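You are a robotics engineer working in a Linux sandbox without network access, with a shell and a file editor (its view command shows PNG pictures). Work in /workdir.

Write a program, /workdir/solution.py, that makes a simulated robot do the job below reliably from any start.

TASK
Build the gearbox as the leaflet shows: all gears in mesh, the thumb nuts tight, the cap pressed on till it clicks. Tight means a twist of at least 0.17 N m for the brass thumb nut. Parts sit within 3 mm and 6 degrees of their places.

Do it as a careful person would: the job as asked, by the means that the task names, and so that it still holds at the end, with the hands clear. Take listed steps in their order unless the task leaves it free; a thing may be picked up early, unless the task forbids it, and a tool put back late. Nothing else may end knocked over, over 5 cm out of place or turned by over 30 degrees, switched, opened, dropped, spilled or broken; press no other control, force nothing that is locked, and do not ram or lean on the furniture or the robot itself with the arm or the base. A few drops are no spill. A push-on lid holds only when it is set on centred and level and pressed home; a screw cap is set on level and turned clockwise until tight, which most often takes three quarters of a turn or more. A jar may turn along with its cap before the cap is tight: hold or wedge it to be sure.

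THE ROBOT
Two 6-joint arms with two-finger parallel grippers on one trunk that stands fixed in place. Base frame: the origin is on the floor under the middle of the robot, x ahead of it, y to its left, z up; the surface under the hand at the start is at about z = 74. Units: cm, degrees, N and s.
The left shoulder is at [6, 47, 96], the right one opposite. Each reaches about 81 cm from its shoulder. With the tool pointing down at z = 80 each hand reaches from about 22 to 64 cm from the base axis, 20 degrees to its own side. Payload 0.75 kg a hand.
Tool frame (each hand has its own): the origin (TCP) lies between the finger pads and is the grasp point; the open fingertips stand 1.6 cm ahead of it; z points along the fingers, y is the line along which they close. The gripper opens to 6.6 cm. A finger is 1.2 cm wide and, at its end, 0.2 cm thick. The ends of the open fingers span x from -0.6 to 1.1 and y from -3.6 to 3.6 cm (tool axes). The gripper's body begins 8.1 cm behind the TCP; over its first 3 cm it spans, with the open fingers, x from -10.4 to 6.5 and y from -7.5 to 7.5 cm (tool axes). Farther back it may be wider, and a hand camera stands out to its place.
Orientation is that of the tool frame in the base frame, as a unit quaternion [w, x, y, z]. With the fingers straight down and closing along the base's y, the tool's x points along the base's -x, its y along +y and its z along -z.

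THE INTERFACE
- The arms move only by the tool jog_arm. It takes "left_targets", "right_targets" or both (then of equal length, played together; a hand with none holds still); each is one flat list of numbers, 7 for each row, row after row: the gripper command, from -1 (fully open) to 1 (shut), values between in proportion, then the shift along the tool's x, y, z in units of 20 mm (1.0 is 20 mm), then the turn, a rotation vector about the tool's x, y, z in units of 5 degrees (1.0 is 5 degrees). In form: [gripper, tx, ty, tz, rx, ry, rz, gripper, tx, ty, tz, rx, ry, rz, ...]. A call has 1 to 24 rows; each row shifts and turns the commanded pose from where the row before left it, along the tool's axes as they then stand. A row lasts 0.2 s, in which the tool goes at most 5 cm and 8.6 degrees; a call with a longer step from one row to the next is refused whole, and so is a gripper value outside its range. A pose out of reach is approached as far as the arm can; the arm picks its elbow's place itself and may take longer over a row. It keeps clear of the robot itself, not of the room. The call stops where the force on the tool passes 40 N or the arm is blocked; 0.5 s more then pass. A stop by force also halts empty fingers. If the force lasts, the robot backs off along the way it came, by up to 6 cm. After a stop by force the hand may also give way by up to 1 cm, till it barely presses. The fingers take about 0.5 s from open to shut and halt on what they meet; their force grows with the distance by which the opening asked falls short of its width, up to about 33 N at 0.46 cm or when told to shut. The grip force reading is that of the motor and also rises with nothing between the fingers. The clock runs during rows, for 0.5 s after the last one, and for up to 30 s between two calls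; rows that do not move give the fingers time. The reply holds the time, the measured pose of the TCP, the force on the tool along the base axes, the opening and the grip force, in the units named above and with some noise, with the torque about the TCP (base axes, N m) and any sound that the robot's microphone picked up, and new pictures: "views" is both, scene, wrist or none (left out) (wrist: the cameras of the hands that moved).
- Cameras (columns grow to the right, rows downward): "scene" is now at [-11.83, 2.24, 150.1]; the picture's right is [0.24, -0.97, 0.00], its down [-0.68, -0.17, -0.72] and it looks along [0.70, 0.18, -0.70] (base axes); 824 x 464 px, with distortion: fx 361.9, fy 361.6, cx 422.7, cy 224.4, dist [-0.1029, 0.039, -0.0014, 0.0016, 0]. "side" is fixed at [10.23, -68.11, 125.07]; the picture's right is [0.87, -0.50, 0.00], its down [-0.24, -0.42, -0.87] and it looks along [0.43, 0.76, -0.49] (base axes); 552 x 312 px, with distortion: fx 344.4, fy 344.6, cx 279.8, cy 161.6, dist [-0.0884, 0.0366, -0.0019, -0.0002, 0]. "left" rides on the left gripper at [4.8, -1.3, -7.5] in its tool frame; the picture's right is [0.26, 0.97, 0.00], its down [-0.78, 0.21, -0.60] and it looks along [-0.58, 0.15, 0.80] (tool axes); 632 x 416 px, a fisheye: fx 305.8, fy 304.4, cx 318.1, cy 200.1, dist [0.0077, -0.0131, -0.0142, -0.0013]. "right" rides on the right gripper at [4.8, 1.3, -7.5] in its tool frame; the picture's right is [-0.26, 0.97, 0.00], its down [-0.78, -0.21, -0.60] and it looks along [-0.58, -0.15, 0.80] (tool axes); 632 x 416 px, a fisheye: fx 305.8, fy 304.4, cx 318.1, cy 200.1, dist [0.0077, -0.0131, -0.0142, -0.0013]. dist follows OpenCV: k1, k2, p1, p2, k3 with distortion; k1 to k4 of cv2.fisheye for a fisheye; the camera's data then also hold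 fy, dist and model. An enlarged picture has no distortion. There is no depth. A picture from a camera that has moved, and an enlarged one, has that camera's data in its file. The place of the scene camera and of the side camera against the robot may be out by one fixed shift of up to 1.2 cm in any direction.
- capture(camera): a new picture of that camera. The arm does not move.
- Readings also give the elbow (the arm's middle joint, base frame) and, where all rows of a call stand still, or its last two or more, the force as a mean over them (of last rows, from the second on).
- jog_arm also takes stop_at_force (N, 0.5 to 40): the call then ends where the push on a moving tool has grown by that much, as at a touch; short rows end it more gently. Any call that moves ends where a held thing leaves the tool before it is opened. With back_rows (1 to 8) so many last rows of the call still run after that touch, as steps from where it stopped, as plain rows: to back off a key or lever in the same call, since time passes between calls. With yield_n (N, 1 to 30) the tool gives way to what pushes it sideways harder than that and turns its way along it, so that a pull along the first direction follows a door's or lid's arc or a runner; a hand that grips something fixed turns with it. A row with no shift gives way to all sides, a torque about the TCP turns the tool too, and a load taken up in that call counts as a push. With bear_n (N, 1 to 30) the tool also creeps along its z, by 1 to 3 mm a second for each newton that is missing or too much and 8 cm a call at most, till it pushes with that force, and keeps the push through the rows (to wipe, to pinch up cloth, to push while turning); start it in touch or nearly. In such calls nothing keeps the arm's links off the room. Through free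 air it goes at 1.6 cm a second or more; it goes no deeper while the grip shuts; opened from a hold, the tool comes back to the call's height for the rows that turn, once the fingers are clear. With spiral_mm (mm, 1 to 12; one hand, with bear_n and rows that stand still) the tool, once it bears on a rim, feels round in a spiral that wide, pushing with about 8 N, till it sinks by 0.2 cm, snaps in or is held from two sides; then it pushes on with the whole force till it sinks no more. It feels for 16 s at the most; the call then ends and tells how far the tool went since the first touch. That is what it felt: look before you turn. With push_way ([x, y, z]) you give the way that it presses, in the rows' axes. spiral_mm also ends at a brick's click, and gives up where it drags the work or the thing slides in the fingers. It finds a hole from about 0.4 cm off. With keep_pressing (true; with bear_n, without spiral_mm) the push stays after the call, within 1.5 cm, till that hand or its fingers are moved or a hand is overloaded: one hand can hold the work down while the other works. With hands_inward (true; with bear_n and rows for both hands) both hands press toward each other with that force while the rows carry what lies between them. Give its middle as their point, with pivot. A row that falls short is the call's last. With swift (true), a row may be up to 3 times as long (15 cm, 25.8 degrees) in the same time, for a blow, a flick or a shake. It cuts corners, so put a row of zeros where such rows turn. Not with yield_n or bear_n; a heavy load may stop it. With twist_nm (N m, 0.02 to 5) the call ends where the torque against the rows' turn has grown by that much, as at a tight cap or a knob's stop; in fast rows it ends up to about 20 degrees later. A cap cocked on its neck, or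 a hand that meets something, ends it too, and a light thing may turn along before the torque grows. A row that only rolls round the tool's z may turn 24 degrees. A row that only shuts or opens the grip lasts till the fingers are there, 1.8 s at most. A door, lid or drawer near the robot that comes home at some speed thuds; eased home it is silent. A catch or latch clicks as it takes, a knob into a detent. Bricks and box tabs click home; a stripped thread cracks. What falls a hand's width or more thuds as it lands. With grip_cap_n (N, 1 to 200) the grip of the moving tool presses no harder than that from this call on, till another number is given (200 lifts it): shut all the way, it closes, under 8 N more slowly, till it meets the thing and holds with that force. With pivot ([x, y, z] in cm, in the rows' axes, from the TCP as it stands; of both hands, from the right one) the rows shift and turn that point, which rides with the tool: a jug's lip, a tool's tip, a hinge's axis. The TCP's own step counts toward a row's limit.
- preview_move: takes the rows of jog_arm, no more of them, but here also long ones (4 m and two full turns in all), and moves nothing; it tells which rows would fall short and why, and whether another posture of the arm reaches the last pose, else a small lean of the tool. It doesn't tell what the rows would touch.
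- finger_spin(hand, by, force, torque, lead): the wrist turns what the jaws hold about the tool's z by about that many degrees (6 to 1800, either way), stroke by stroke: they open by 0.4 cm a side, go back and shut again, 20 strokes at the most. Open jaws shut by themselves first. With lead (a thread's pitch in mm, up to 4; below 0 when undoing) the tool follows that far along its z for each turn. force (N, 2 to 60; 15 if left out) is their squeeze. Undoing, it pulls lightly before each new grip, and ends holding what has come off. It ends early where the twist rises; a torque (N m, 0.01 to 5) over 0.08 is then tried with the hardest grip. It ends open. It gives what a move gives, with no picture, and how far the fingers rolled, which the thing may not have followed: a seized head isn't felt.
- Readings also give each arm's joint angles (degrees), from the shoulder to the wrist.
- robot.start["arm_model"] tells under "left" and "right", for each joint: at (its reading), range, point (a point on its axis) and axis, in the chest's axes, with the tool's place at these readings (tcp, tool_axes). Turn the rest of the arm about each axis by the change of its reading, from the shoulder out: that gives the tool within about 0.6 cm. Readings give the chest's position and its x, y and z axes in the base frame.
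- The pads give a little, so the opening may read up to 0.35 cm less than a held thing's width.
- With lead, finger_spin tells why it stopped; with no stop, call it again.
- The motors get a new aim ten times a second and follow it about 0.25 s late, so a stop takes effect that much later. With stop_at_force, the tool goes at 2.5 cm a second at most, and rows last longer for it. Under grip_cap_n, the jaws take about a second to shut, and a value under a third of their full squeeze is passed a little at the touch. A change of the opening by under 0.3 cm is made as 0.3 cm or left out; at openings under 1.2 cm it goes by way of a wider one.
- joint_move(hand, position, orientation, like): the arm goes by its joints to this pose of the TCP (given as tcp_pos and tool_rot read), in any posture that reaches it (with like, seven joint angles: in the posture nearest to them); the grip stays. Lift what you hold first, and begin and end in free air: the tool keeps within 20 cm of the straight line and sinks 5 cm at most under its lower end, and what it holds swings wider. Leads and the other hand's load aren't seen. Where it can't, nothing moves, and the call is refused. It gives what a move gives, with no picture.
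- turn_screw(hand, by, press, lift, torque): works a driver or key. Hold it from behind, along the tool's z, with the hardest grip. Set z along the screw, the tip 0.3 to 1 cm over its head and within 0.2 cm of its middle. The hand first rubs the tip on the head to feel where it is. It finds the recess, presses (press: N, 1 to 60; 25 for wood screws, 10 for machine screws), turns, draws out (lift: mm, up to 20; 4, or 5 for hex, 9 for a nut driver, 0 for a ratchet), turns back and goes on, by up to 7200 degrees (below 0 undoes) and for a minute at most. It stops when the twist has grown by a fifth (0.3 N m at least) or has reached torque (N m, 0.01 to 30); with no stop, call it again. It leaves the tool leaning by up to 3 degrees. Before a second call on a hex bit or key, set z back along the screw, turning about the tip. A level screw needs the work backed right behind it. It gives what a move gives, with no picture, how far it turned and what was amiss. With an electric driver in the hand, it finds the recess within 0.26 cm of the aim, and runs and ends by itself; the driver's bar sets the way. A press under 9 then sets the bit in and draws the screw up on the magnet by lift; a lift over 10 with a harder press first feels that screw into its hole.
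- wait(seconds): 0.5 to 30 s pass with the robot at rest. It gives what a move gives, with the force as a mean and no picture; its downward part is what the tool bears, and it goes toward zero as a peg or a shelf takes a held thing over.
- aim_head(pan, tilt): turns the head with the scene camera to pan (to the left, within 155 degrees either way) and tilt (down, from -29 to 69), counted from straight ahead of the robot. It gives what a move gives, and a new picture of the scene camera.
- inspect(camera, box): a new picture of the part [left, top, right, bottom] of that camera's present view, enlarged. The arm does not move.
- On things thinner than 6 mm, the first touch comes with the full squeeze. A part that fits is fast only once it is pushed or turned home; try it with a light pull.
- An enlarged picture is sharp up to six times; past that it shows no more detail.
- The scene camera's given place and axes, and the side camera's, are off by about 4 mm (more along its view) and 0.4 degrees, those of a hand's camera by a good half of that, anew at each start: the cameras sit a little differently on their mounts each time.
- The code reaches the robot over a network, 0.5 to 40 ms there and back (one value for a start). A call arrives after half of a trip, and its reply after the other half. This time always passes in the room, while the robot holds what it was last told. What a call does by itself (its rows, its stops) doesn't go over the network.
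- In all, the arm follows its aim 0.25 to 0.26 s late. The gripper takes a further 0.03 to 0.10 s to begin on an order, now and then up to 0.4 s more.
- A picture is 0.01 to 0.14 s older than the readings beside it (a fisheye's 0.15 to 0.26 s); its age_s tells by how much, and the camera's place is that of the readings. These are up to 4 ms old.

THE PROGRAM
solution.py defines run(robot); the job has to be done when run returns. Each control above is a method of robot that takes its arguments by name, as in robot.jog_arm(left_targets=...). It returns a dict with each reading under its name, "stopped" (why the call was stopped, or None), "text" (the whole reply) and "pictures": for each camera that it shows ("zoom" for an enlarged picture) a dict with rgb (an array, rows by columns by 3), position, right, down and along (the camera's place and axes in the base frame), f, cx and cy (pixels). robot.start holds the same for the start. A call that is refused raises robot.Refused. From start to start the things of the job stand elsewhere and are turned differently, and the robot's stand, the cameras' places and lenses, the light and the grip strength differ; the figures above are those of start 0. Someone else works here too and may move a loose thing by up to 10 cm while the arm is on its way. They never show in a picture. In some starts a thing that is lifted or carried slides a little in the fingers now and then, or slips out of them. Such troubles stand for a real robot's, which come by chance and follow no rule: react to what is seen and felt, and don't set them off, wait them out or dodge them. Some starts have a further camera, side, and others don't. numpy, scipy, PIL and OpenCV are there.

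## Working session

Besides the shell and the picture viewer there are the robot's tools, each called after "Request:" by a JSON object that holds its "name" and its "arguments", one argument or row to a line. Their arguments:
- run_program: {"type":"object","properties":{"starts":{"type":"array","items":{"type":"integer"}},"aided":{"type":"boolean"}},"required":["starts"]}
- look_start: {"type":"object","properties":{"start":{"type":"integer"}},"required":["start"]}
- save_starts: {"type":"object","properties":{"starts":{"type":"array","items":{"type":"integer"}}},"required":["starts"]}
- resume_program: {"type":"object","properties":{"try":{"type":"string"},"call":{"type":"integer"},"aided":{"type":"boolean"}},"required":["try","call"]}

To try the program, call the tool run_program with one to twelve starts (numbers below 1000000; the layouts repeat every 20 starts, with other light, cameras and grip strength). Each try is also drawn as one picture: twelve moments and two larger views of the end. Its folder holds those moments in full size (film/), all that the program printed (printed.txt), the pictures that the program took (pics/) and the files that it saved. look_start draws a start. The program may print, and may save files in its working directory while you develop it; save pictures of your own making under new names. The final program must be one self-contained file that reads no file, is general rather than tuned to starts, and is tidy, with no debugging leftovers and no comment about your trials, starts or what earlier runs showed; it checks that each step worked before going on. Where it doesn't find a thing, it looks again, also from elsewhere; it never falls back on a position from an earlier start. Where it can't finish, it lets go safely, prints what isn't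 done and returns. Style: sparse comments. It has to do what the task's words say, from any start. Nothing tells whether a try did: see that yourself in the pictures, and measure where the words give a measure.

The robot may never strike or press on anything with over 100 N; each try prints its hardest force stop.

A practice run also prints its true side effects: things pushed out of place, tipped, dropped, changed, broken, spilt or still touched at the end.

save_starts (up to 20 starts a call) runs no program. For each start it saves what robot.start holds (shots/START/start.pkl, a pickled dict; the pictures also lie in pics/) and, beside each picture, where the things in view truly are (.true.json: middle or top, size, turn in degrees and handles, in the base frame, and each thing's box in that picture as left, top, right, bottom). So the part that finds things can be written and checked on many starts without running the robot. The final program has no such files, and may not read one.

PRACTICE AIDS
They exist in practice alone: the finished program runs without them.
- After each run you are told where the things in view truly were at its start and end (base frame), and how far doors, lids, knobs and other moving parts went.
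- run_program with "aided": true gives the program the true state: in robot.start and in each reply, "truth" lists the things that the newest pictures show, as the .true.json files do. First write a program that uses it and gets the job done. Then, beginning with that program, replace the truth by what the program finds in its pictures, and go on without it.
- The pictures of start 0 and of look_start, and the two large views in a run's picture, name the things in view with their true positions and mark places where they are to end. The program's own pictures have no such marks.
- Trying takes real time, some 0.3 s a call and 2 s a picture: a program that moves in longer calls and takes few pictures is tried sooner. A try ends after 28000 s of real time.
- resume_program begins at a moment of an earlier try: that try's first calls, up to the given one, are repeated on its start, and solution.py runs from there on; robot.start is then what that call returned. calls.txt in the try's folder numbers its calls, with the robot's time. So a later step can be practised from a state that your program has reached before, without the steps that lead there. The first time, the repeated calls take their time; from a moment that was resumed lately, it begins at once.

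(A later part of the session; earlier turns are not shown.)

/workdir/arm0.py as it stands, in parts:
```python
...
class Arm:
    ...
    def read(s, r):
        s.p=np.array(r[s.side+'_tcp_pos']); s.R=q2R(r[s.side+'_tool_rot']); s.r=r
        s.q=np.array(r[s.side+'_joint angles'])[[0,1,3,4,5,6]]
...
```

View /workdir/v/a.png

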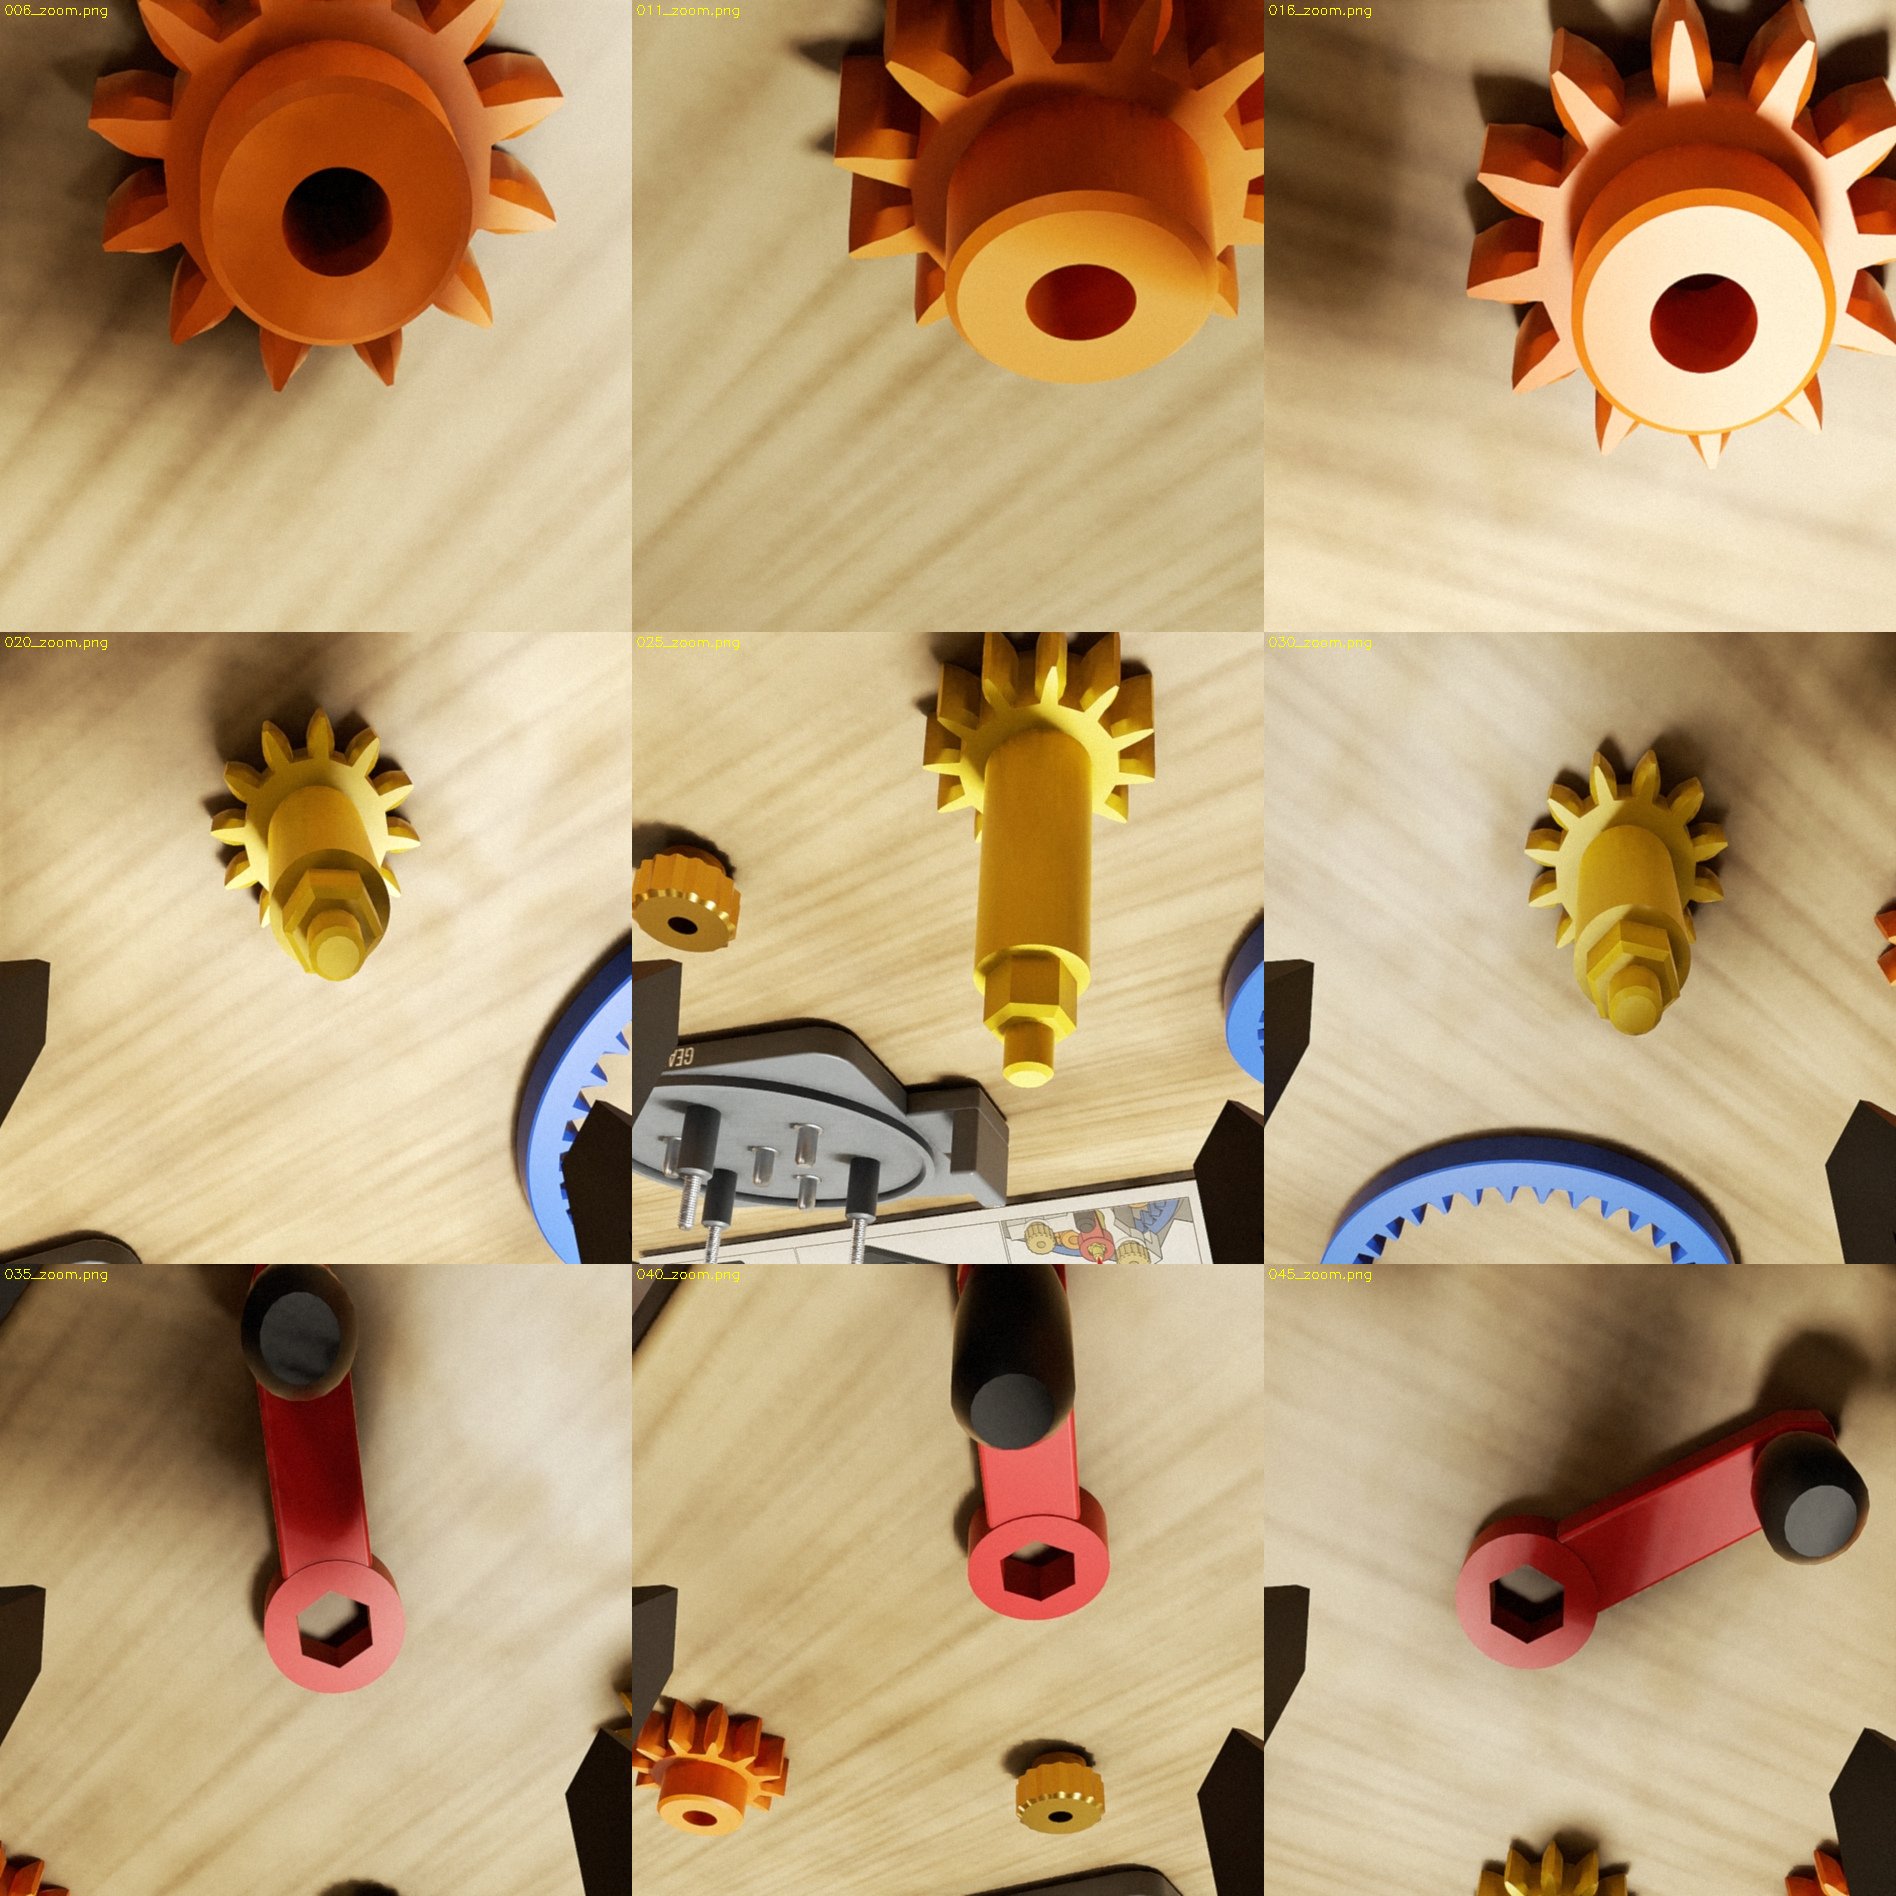

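View /workdir/v/c.png

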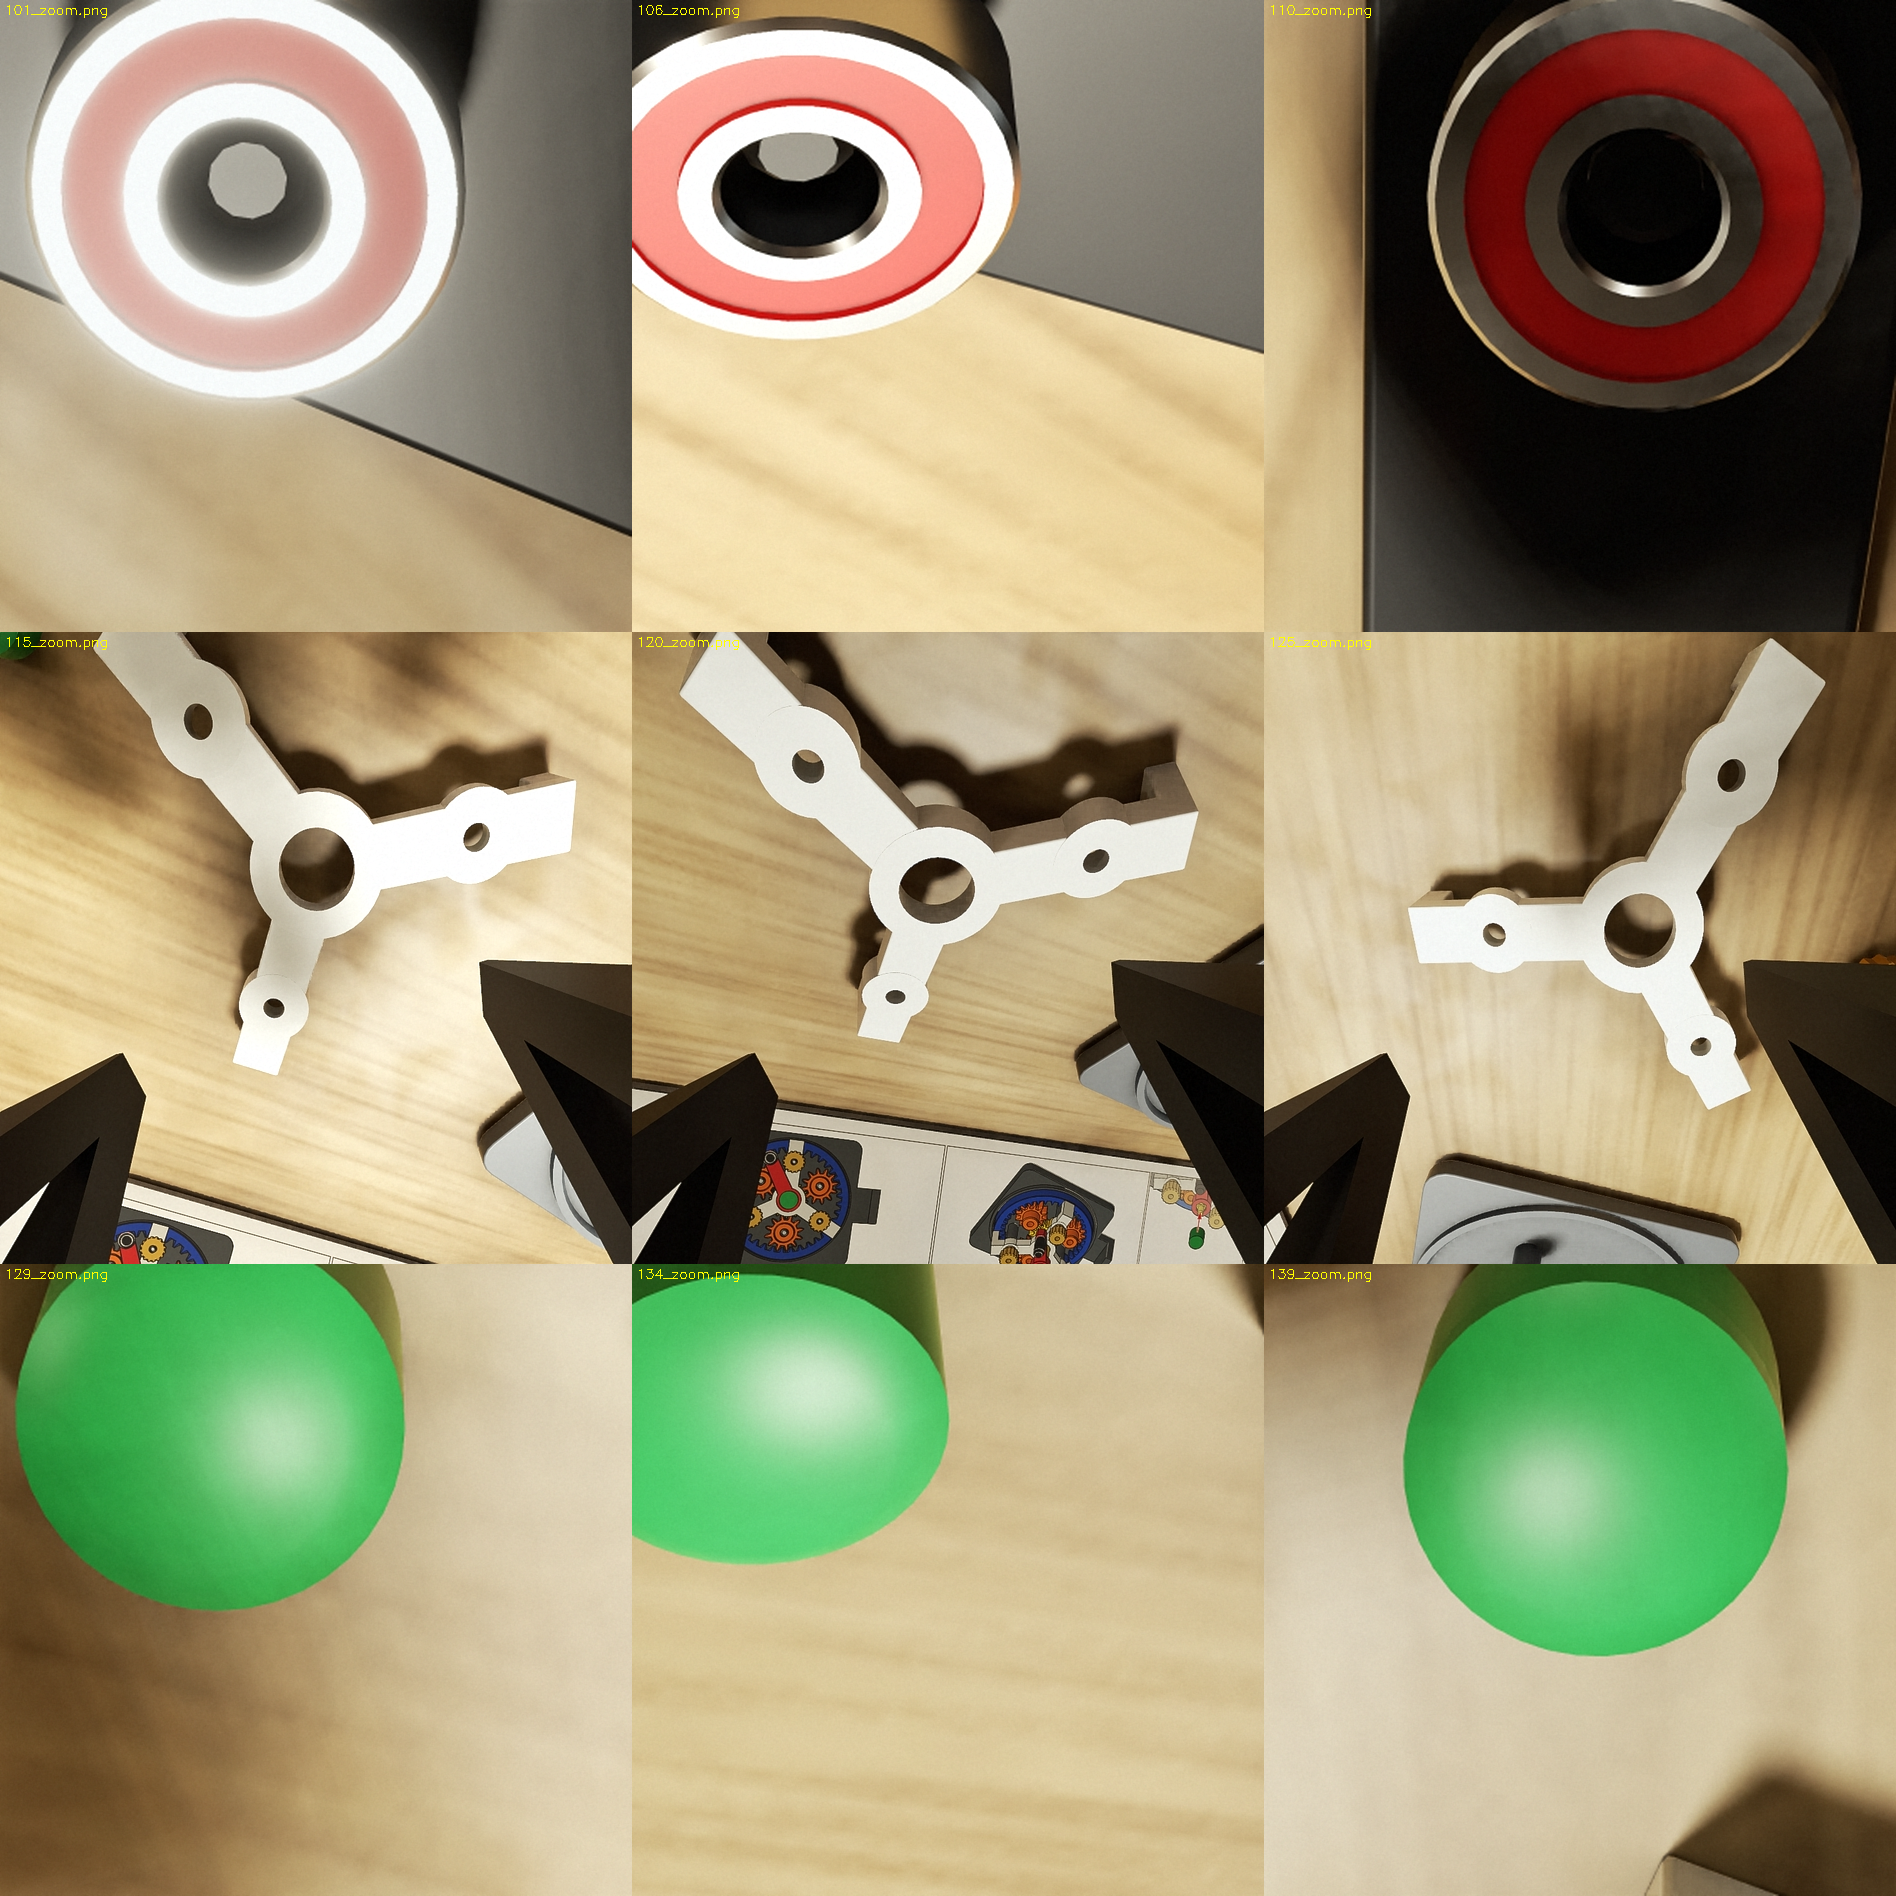

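View /workdir/v/b.png

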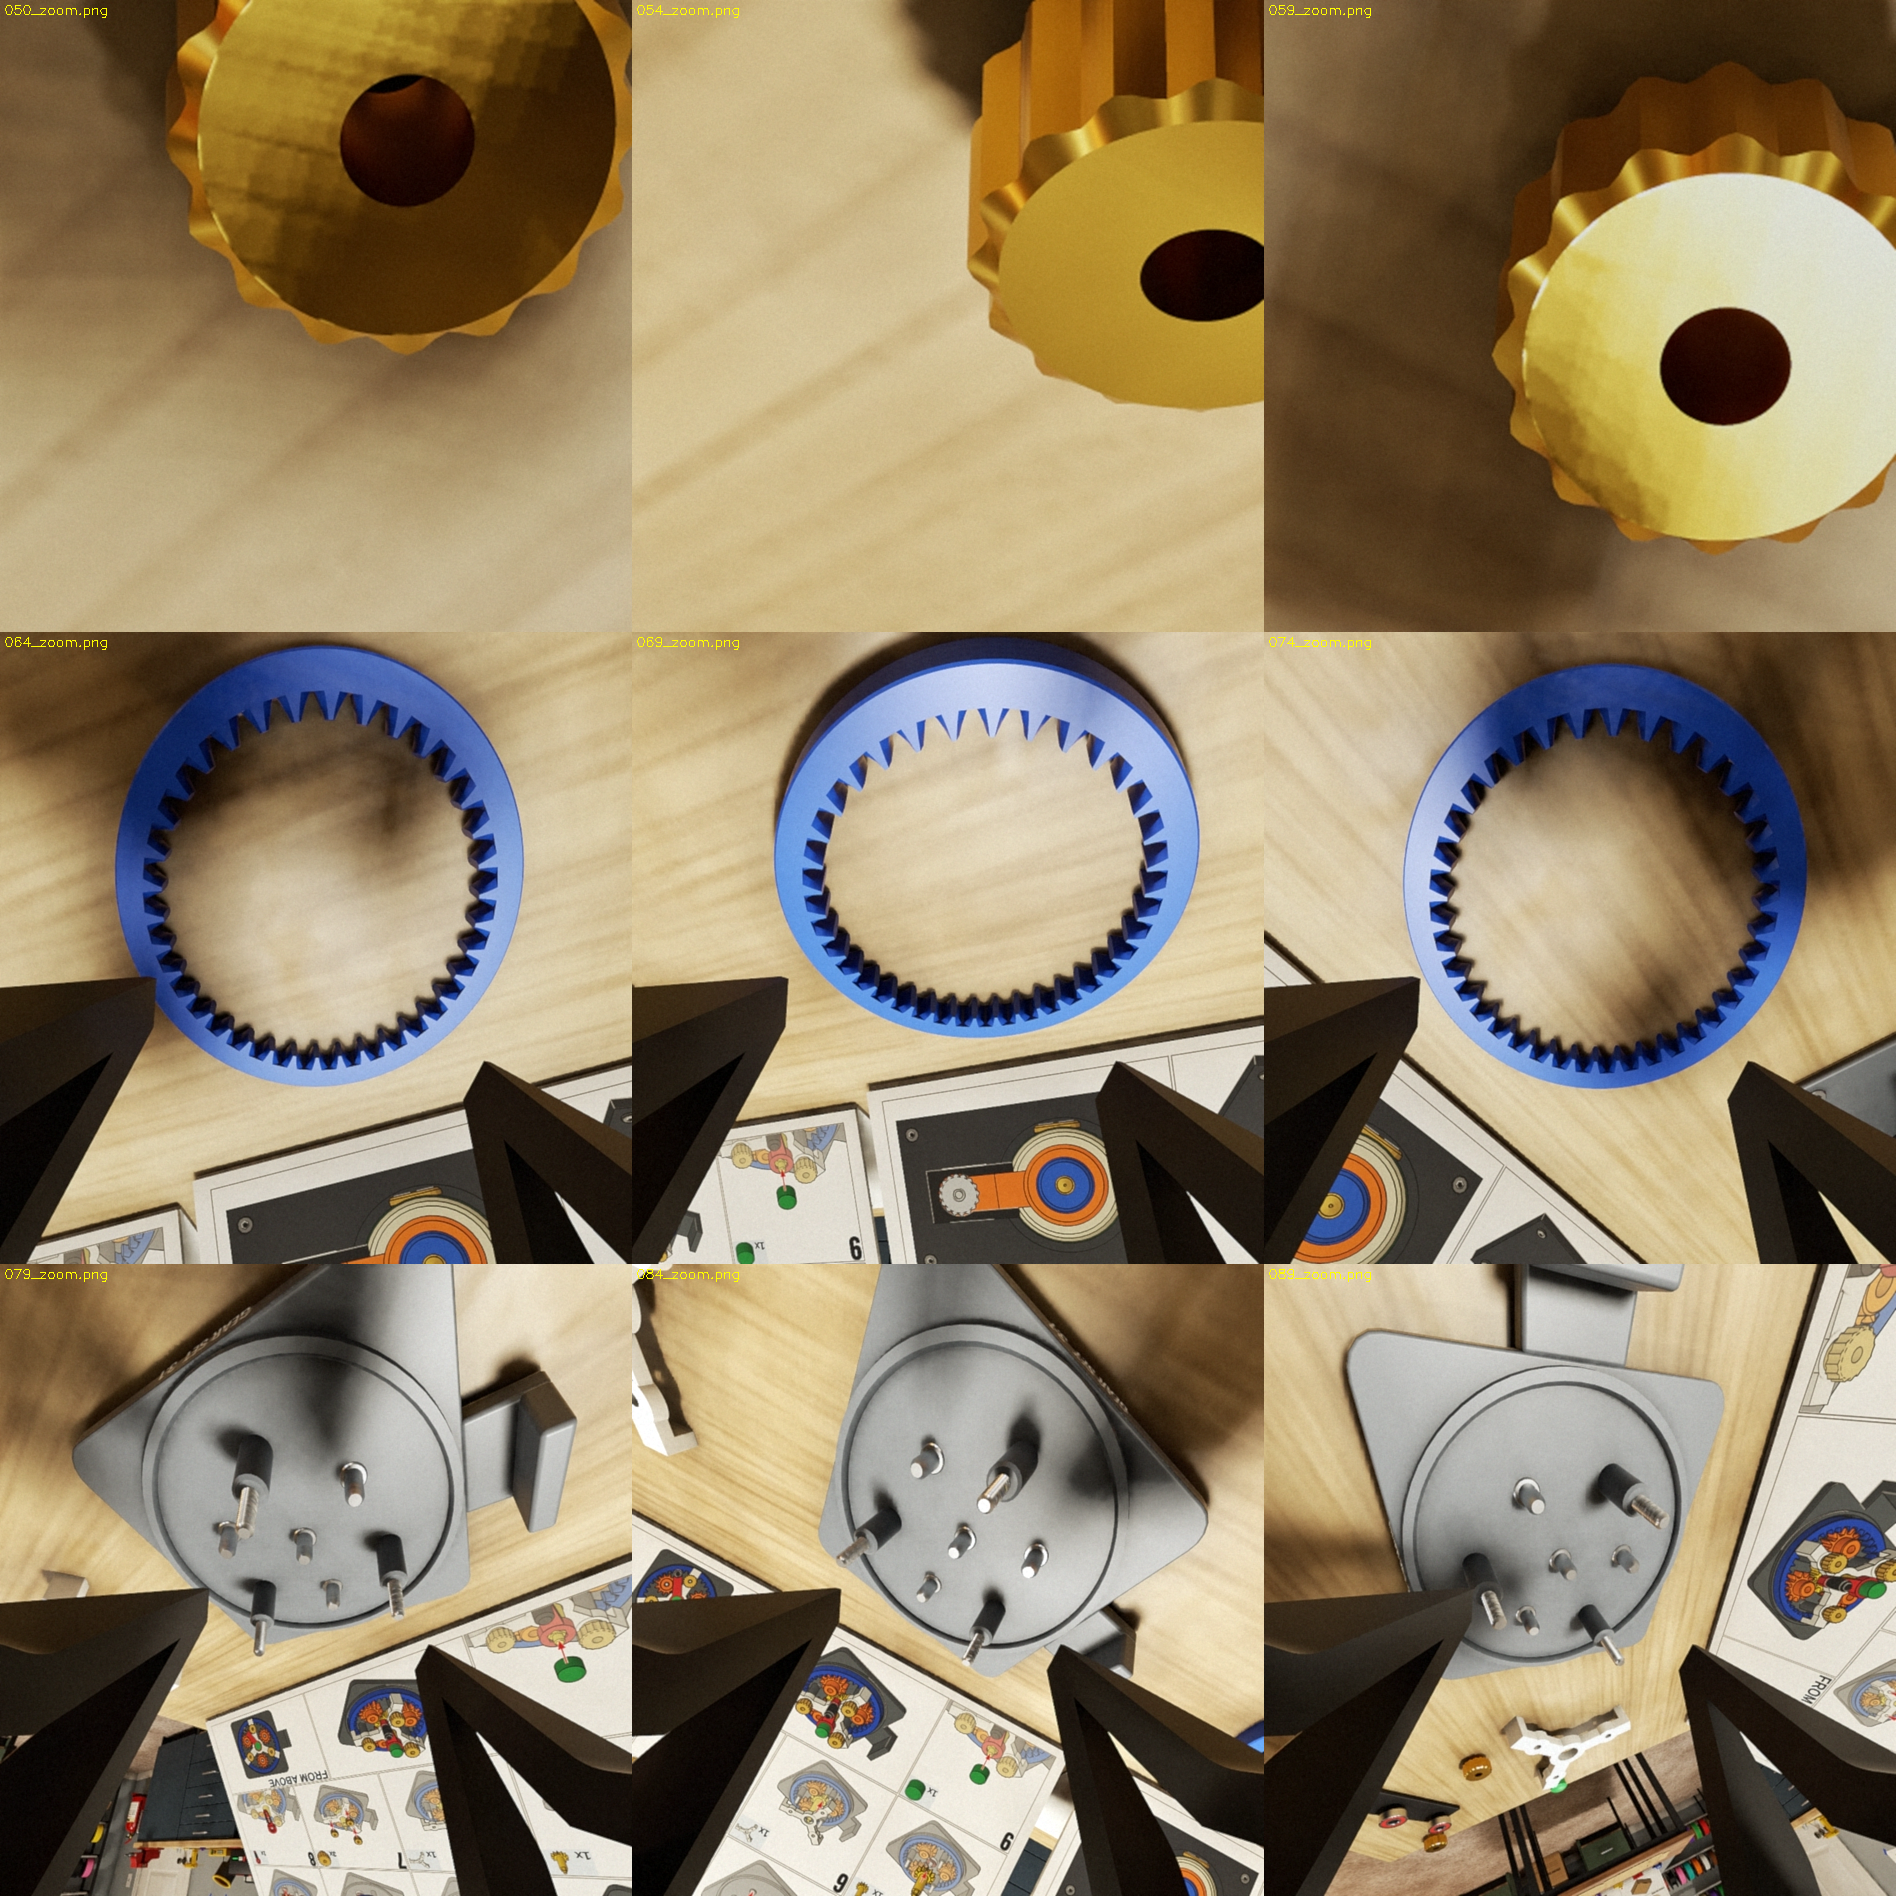

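```bash
cd /workdir; mkdir -p src; cat > src/a_geom.py <<'EOF'
"""Builds the planetary gearbox: bearings, ring, planets, sun, cover, thumb nuts, crank, cap.

Units are cm, degrees and N. A pose is a 4 x 4 matrix; a part's origin is the middle of its foot.
"""
import cv2
import numpy as np
from scipy.spatial.transform import Rotation

X, Y, Z = np.eye(3)


def rot(v):
    return cv2.Rodrigues(np.radians(np.asarray(v, float)))[0]


def rotvec(R):
    return np.degrees(Rotation.from_matrix(R[:3, :3]).as_rotvec())


def pose(p=(0, 0, 0), R=None, yaw=0.0):
    T = np.eye(4)
    T[:3, :3] = rot(Z * yaw) if R is None else R
    T[:3, 3] = p
    return T


def inv(T):
    return pose(-T[:3, :3].T @ T[:3, 3], T[:3, :3].T)


def apply(T, P):
    return np.asarray(P, float) @ T[:3, :3].T + T[:3, 3]


def nudge(d):
    return pose(d[:3], rot(d[3:]))


def offset(T):
    return np.r_[T[:3, 3], rotvec(T)]


def yaw_of(T):
    return np.degrees(np.arctan2(T[1, 0] - T[0, 1], T[0, 0] + T[1, 1]))


def tilt_of(T):
    return np.degrees(np.arccos(np.clip(T[2, 2], -1, 1)))


def wrap(a, period=360.0):
    return (a + period / 2) % period - period / 2


def heading(a):
    return np.array([np.cos(np.radians(a)), np.sin(np.radians(a)), 0.0])


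def bearing_of(v):
    return np.degrees(np.arctan2(v[1], v[0]))


def norm(v):
    return float(np.linalg.norm(v))


def polar(r, a):
    a = np.radians(a)
    return np.stack([r * np.cos(a), r * np.sin(a)], -1)


def circle(r, centre=(0, 0), n=36):
    return polar(r, np.arange(n) * 360 / n) + centre[:2]


def box(x0, x1, y0, y1):
    return np.array([[x0, y0], [x1, y0], [x1, y1], [x0, y1]], float)


def repeated(points, n):
    return np.vstack([np.asarray(points, float) @ rot(Z * 360 * k / n)[:2, :2].T for k in range(n)])


def mirrored(half):
    """An outline's half at y <= 0, followed by its mirror image."""
    half = np.asarray(half, float)
    return np.vstack([half, half[::-1] * [1, -1]])


class Layer:
    """Outlines (the first is the outer one) drawn out from z0 to z1.

    `edges` names those that show in pictures: top, bottom, sides."""
    CELL = 0.025

    def __init__(self, z0, z1, edges, *outlines):
        self.z0, self.z1, self.edges, self.outlines = z0, z1, edges, outlines
        self.corner = outlines[0].min(0) - 4 * self.CELL
        w, h = ((outlines[0].max(0) - self.corner) / self.CELL + 5).astype(int)
        grid = np.zeros((h, w), np.uint8)
        cv2.fillPoly(grid, [np.int32((o - self.corner) / self.CELL * 16) for o in outlines], 1, shift=4)
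        self.grid = cv2.erode(grid, np.ones((3, 3), np.uint8)) > 0

    def hides(self, P, eye):
        d = eye - P
        dz = np.where(np.abs(d[:, 2]) < 1e-6, 1e-6, d[:, 2])
        a, b = (self.z0 + 0.015 - P[:, 2]) / dz, (self.z1 - 0.015 - P[:, 2]) / dz
        lo, hi = np.maximum(np.minimum(a, b), 0), np.minimum(np.maximum(a, b), 1)
        hidden = np.zeros(len(P), bool)
        k = np.nonzero(hi > lo)[0]
        t = lo[k, None] + (hi - lo)[k, None] * np.linspace(0, 1, 14)
        cell = np.rint((P[k, None, :2] + t[..., None] * d[k, None, :2] - self.corner) / self.CELL).astype(int)
        h, w = self.grid.shape
        hidden[k] = self.grid[cell[..., 1].clip(0, h - 1), cell[..., 0].clip(0, w - 1)].any(1)
        return hidden


class Shape:
    """A rigid thing made of layers, with points and tangents along its edges."""

    def __init__(self, step, *layers):
        self.step, self.layers = step, layers
        self.height = max(layer.z1 for layer in layers)
        self.radius = max(np.hypot(*layer.outlines[0].T).max() for layer in layers)
        points, tangents = [np.zeros((0, 3))], [np.zeros((0, 3))]
        for layer in layers:
            for outline in layer.outlines:
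                d = np.roll(outline, -1, 0) - outline
                length = np.hypot(*d.T)
                n = np.maximum(1, np.rint(length / step)).astype(int)
                i = np.repeat(np.arange(len(outline)), n)
                share = (np.arange(len(i)) - np.repeat(np.cumsum(n) - n, n) + 0.5) / n[i]
                for letter, z in (('t', layer.z1), ('b', layer.z0)):
                    if letter in layer.edges:
                        points.append(np.c_[outline[i] + share[:, None] * d[i], np.full(len(i), z)])
                        tangents.append(np.c_[d[i] / length[i, None], np.zeros(len(i))])
        self.points, self.tangents = np.vstack(points), np.vstack(tangents)

    def edges(self, eye):
        points, tangents = [self.points], [self.tangents]
        for layer in self.layers:
            if 's' in layer.edges:
                outline = layer.outlines[0]
                d, e = np.roll(outline, -1, 0) - outline, eye[:2] - outline
                facing = d[:, 0] * e[:, 1] - d[:, 1] * e[:, 0] < 0
                n = max(2, int((layer.z1 - layer.z0) / self.step))
                z = layer.z0 + (layer.z1 - layer.z0) * (np.arange(n) + 0.5) / n
                for corner in outline[facing != np.roll(facing, 1)]:
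                    points.append(np.c_[np.tile(corner, (n, 1)), z])
                    tangents.append(np.tile(Z, (n, 1)))
        return np.vstack(points), np.vstack(tangents)

    def hides(self, P, eye):
        hidden = np.zeros(len(P), bool)
        for layer in self.layers:
            hidden |= layer.hides(P, eye)
        return hidden

EOF
cat > src/c_view.py <<'EOF'

class View:
    """An enlarged (pinhole) picture and the pose of its camera."""

    def __init__(self, picture):
        self.rgb = picture['rgb']
        self.f, self.centre = picture['f'], np.array([picture['cx'], picture['cy']])
        axes = np.column_stack([picture['right'], picture['down'], picture['along']])
        self.T = pose(picture['position'], Rotation.from_matrix(axes).as_matrix())
        self.size = np.array(self.rgb.shape[1::-1])
        self.image = cv2.GaussianBlur(np.float32(self.rgb / 255.0) ** 0.75 * 255, (0, 0), 0.8)
        self.masked = np.zeros(self.rgb.shape[:2], np.uint8)

    def project(self, P):
        Q = apply(inv(self.T), P)
        return self.centre + self.f * Q[..., :2] / np.maximum(Q[..., 2:], 0.5)

    def on_level(self, uv, z):
        ray = self.T[:3, :3] @ np.r_[(np.asarray(uv) - self.centre) / self.f, 1]
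        return self.T[:3, 3] + ray * (z - self.T[2, 3]) / ray[2]

    def shows(self, uv, margin=4):
        ok = ((uv > margin) & (uv < self.size - 1 - margin)).all(1)
        cell = np.rint(uv[ok]).astype(int)
        ok[ok] = self.masked[cell[:, 1], cell[:, 0]] == 0
        return ok

    def visible(self, parts, T, others=()):
        """Edge points and tangents, in the frame T, of `parts` (shape, pose in T) that the camera sees."""
        eye = apply(inv(T), self.T[:3, 3])
        found = []
        for shape, S in parts:
            P, D = shape.edges(apply(inv(S), eye))
            found.append(np.c_[apply(S, P), D @ S[:3, :3].T])
        found = np.vstack(found)
        found = found[self.shows(self.project(apply(T, found[:, :3])))]
        for shape, S in list(parts) + [(shape, inv(T) @ W) for shape, W in others]:
            found = found[~shape.hides(apply(inv(S), found[:, :3]), apply(inv(S), eye))]
        return found[:, :3], found[:, 3:]

    def normals(self, P, D, T):
        uv = self.project(apply(T, P))
        d = self.project(apply(T, P + 0.01 * D)) - uv
        return uv, d[:, ::-1] * [1, -1] / (np.hypot(*d.T)[:, None] + 1e-9)

    def profiles(self, uv, normal, reach):
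        """Colour contrast across each edge point, from -reach to reach pixels."""
        line = uv[:, None] + np.arange(-reach - 1, reach + 2)[None, :, None] * normal[:, None]
        along = (normal[:, ::-1] * [1, -1])[:, None]
        colour = sum(cv2.remap(self.image, np.float32(line + k * along), None, cv2.INTER_LINEAR,
                               borderMode=cv2.BORDER_REPLICATE) for k in (-1.5, 0, 1.5)) / 3
        return np.linalg.norm(colour[:, 2:] - colour[:, :-2], axis=2) / 2

    def nearest_edges(self, uv, normal, reach):
        g = self.profiles(uv, normal, reach + 1)
        left, mid, right = g[:, :-2], g[:, 1:-1], g[:, 2:]
        place = np.arange(-reach, reach + 1) + ((left - right) / np.minimum(2 * (left - 2 * mid + right), -1e-6)).clip(-1, 1)
        strength = (mid >= left) * (mid > right) * mid ** 2 / (mid ** 2 + 6 ** 2)
        best = np.argmax(strength * np.exp(-(place / reach) ** 2 * 1.5), 1)
        rows = np.arange(len(uv))
        return place[rows, best], strength[rows, best]

    def edge_maps(self, blur):
        """For eight directions, how near each pixel is to a sharp edge facing that way."""
        gx, gy = cv2.Sobel(self.image, -1, 1, 0) / 8, cv2.Sobel(self.image, -1, 0, 1) / 8
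        xx, xy, yy = (gx * gx).sum(2), (gx * gy).sum(2), (gy * gy).sum(2)
        power, angle = xx + yy, np.arctan2(2 * xy, xx - yy)
        strength = power / (power + 7 ** 2) * (self.masked == 0)
        maps = []
        for k in range(8):
            m = np.float32(strength * np.maximum(np.cos(angle - k * np.pi / 4), 0) ** 2)
            m = cv2.dilate(m, np.ones((blur, blur), np.uint8))
            maps.append(cv2.GaussianBlur(m, (0, 0), blur / 2) - 0.5 * cv2.blur(m, (6 * blur + 1, 6 * blur + 1)))
        return np.array(maps)

    def search(self, parts, guesses, reach, others=(), level=False, keep=3):
        """The best poses found by sliding each guess up to `reach` cm across the picture."""
        scale = self.f / norm(guesses[0][:3, 3] - self.T[:3, 3])
        stride = int(np.clip(round(reach * scale / 18), 2, 4))
        maps = self.edge_maps(stride + 1 | 1)
        span = int(reach * scale / stride + 1)
        pad = span * stride + 2
        maps = np.pad(maps, ((0, 0), (pad, pad), (pad, pad)))
        ranked = []
        for T in guesses:
            P, D = self.visible(parts, T, others)
            if len(P) < 12:
                continue
            uv, normal = self.normals(P, D, T)
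            facing = np.rint(np.arctan2(normal[:, 1], normal[:, 0]) / np.pi * 8).astype(int) % 8
            score = np.zeros((2 * span + 1, 2 * span + 1), np.float32)
            for k, (u, v) in zip(facing, np.rint(uv).astype(int) + 2):
                score += maps[k, v:v + 2 * span * stride + 1:stride, u:u + 2 * span * stride + 1:stride]
            score /= len(P) + 10
            middle = apply(T, P.mean(0))
            for _ in range(2):
                v, u = np.unravel_index(score.argmax(), score.shape)
                shift = (np.array([u, v]) - span) * stride
                if level:
                    move = self.on_level(self.project(middle) + shift, middle[2]) - middle
                else:
                    move = self.T[:3, :2] @ shift * apply(inv(self.T), middle)[2] / self.f
                ranked.append((score[v, u], pose(move) @ T))
                score[max(v - 2, 0):v + 3, max(u - 2, 0):u + 3] = -1
        return [T for _, T in sorted(ranked, key=lambda item: -item[0])[:keep]]

    def refine(self, parts, T, sigma, others=(), prior=None, reaches=(9, 6, 4, 3, 2)):
        """Fits the edges to the picture, held to `prior` by `sigma`. Gives the pose and the share of edges found."""
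        prior = T if prior is None else prior
        stiffness = np.diag(1 / np.asarray(sigma, float) ** 2)
        for i, reach in enumerate(reaches):
            if i % 2 == 0:
                P, D = self.visible(parts, T, others)
            if len(P) < 12:
                return T, 0.0
            uv, normal = self.normals(P, D, T)
            miss, strength = self.nearest_edges(uv, normal, reach)
            J = np.column_stack([((self.project(apply(T @ nudge(e), P)) - uv) * normal).sum(1) * 1e3
                                 for e in np.eye(6) * 1e-3])
            away, step = offset(inv(prior) @ T), np.zeros(6)
            for _ in range(4):
                w = strength / (1 + ((miss - J @ step) / (0.25 * reach)) ** 2) ** 2 * 40 / max(len(P), 120)
                step = np.linalg.solve(J.T @ (J * w[:, None]) + stiffness, J.T @ (w * miss) - stiffness @ away)
            T = T @ nudge(step)
        return T, float(np.sum(strength * np.exp(-(miss - J @ step) ** 2 / 1.5)) / (len(P) + 5))

    def locate(self, parts, guesses, reach, sigma, others=(), level=False, keep=3):
        fits = [self.refine(parts, T, sigma, others) for T in self.search(parts, guesses, reach, others, level, keep)]
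        return max(fits, key=lambda fit: fit[1], default=(guesses[0], 0.0))

EOF
cat > shapes_p.py <<'EOF'
from types import SimpleNamespace as NS
G=dict(
base=dict(half=7.3,cr=1.0,pz=0.7,ri=6.68,ro=7.0,rz=1.1,pinR=3.6,pr=0.39,pt=0.27,pinz=2.5,pinz0=2.3,sr=0.55,sz=0.9,postR=4.4,por=0.65,poz=3.6,str=0.29,stz=5.8,stt=0.22,tx=-10.1,tx1=-9.1,tw=2.0,tz=3.4),
)
def base(g):
    c=g.half-g.cr
    plate=repeated(polar(g.cr,np.linspace(0,90,6))+c,4)
    pins=[(0,0)]+list(polar(g.pinR,np.array([90,210,330]))); posts=polar(g.postR,np.array([30,150,270]))
    L=[Layer(0,g.pz,'t',plate),Layer(g.pz,g.rz,'tb',circle(g.ro,n=120),circle(g.ri,n=120)),Layer(0,g.tz,'ts',box(g.tx,g.tx1,-g.tw,g.tw)),Layer(0,g.pz,'',box(g.tx1,-7,-g.tw,g.tw))]
    for p in pins: L+=[Layer(g.pz,g.sz,'t',circle(g.sr,p,14)),Layer(g.sz,g.pinz0,'s',circle(g.pr,p,24)),Layer(g.pinz0,g.pinz,'t',circle(g.pt,p,12))]
    for p in posts: L+=[Layer(g.pz,g.poz,'tbs',circle(g.por,p,20)),Layer(g.poz,g.stz-.1,'s',circle(g.str,p,24)),Layer(g.stz-.1,g.stz,'t',circle(g.stt,p,12))]
    return Shape(0.25,*L)
EOF
cat > dev.py <<'EOF'
import pickle, json, glob, sys, os, time
for f in ['src/a_geom.py','src/c_view.py','shapes_p.py']: exec(open('/workdir/'+f).read())
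np.set_printoptions(suppress=True,linewidth=200,precision=2)
def loadpic(f):
    if f.endswith('.pkl'): p=pickle.load(open(f,'rb'))[0]
    else:
        p=json.load(open(f[:-4]+'.json')); p['rgb']=cv2.imread(f)[:,:,::-1].copy()
    return View(p)
def darkmask(v):
    m=np.uint8(cv2.GaussianBlur(v.rgb,(0,0),2).max(2)<48)
    m=cv2.morphologyEx(m,cv2.MORPH_OPEN,np.ones((9,9),np.uint8))
    n,l,st,_=cv2.connectedComponentsWithStats(m)
    for i in range(1,n):
        if st[i,4]>8000: v.masked|=np.uint8(l==i)
    v.masked=cv2.dilate(v.masked,np.ones((15,15),np.uint8))
def draw(v,parts,T,others=(),im=None,s=1,col=None):
    if im is None: im=cv2.resize(v.rgb[:,:,::-1],None,fx=s,fy=s,interpolation=cv2.INTER_CUBIC).copy()
    P,D=v.visible(parts,T,others)
    if len(P)==0: return im
    uv,n=v.normals(P,D,T); m,st=v.nearest_edges(uv,n,2)
    for (u,w),a,b in zip(uv,m,st):
        cv2.circle(im,(int(((u+.5)*s-.5)*16),int(((w+.5)*s-.5)*16)),16,col or ((0,255,0) if abs(a)<1 and b>.4 else (255,0,255)),-1,cv2.LINE_AA,4)
    return im
def tile(ims,cols,out,maxw=1900):
    h=max(i.shape[0] for i in ims); w=max(i.shape[1] for i in ims); rows=(len(ims)+cols-1)//cols
    M=np.zeros((rows*h,cols*w,3),np.uint8)
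    for k,i in enumerate(ims):
        r,c=divmod(k,cols); M[r*h:r*h+i.shape[0],c*w:c*w+i.shape[1]]=i
    if M.shape[1]>maxw: M=cv2.resize(M,None,fx=maxw/M.shape[1],fy=maxw/M.shape[1],interpolation=cv2.INTER_AREA)
    cv2.imwrite(out,M)
def bundle(build,g,views,poses,free,reaches=(9,7,5,4,3,3,2,2),psig=0.15,sigs=None):
    g=dict(g); g0=dict(g); poses=list(poses); p0=list(poses); n=len(free)
    for reach in reaches:
        S=build(NS(**g)); Sd=[build(NS(**{**g,k:g[k]+1e-5})) for k in free]
        A=[];b=[];W=[]
        for i,(v,T) in enumerate(zip(views,poses)):
            eye=apply(inv(T),v.T[:3,3]); P,D=S.edges(eye)
            ok=v.shows(v.project(apply(T,P)))&~S.hides(P,eye)
            uv,nr=v.normals(P[ok],D[ok],T); m,st=v.nearest_edges(uv,nr,reach)
            J=np.zeros((len(uv),n+6*len(views)))
            for k,s2 in enumerate(Sd):
                P2=s2.edges(eye)[0]
                if len(P2)==len(P): J[:,k]=((v.project(apply(T,P2[ok]))-uv)*nr).sum(1)*1e5
            for k,e in enumerate(np.eye(6)*1e-3): J[:,n+6*i+k]=((v.project(apply(T@nudge(e),P[ok]))-uv)*nr).sum(1)*1e3
            A.append(J);b.append(m);W.append(st)
        sup=[float(np.mean(w*np.exp(-m**2/1.5))) for w,m in zip(W,b)]
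        A=np.vstack(A);b=np.concatenate(b);W=np.concatenate(W)
        sg=np.r_[[psig]*n,np.concatenate(sigs) if sigs else np.tile([3,3,3,10,10,10],len(views))]; K=np.diag(1/sg**2)
        away=np.r_[[g[k]-g0[k] for k in free],np.concatenate([offset(inv(a)@c) for a,c in zip(p0,poses)])]
        x=np.zeros(A.shape[1])
        for _ in range(5):
            w=W/(1+((b-A@x)/(0.25*reach))**2)**2*0.3
            H=A.T@(A*w[:,None])+K
            x=np.linalg.solve(H,A.T@(w*b)-K@away)
        for k,name in enumerate(free): g[name]+=x[k]
        poses=[T@nudge(x[n+6*i:n+6*i+6]) for i,T in enumerate(poses)]
    sd=np.sqrt(np.diag(np.linalg.inv(H)))
    print(', '.join(f'{k}={g[k]:.3f}({sd[i]:.3f})' for i,k in enumerate(free))); print('support',np.array(sup))
    return g,poses
EOF
cat > t1.py <<'EOF'
from dev import *
fs=['runs/002_start0/pics/008_zoom.png','runs/003_start0/pics/094_zoom.png','runs/003_start0/pics/098_zoom.png']+[f'runs/004_start0/base{i}.pkl' for i in range(3)]
V=[loadpic(f) for f in fs]
for v in V[1:]: darkmask(v)
g=G['base']; S=base(NS(**g)); I=np.eye(4)
T0=pose(np.array([52.5,2.8,74])+1.4*heading(-104),yaw=-104)
Ts=[]
for i,v in enumerate(V):
    t=time.time()
    T,q=v.locate([(S,I)],[T0@pose(yaw=a) for a in (-4,0,4)],1.5,[1,1,1,5,5,5] if i else [1,1,.01,.01,.01,5],level=i==0,keep=5); Ts.append(T); print(q,offset(inv(T0)@T),time.time()-t)
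tile([draw(v,[(S,I)],T) for v,T in zip(V,Ts)],3,'v/a.png')
EOF
python3 t1.py
```

```text
0.3803101665338873 [-0.12  1.28  0.    0.   -0.    0.49] 0.3211543560028076
0.3545543909111927 [ 0.12 -0.39 -0.34 -0.48  0.74 -4.28] 0.26554369926452637
0.3491945083161405 [-0.34 -0.84  0.41  0.76  0.1  -0.45] 0.29057765007019043
0.2519850575562656 [-0.35  0.08  0.21 -0.36 -0.53  4.66] 0.31270432472229004
0.25918488226837727 [-0.41 -0.04  0.05 -0.04 -0.12  4.39] 0.30358076095581055
0.2417249582374905 [-0.17  0.14  0.06 -0.65 -1.37  4.53] 0.28952765464782715
```

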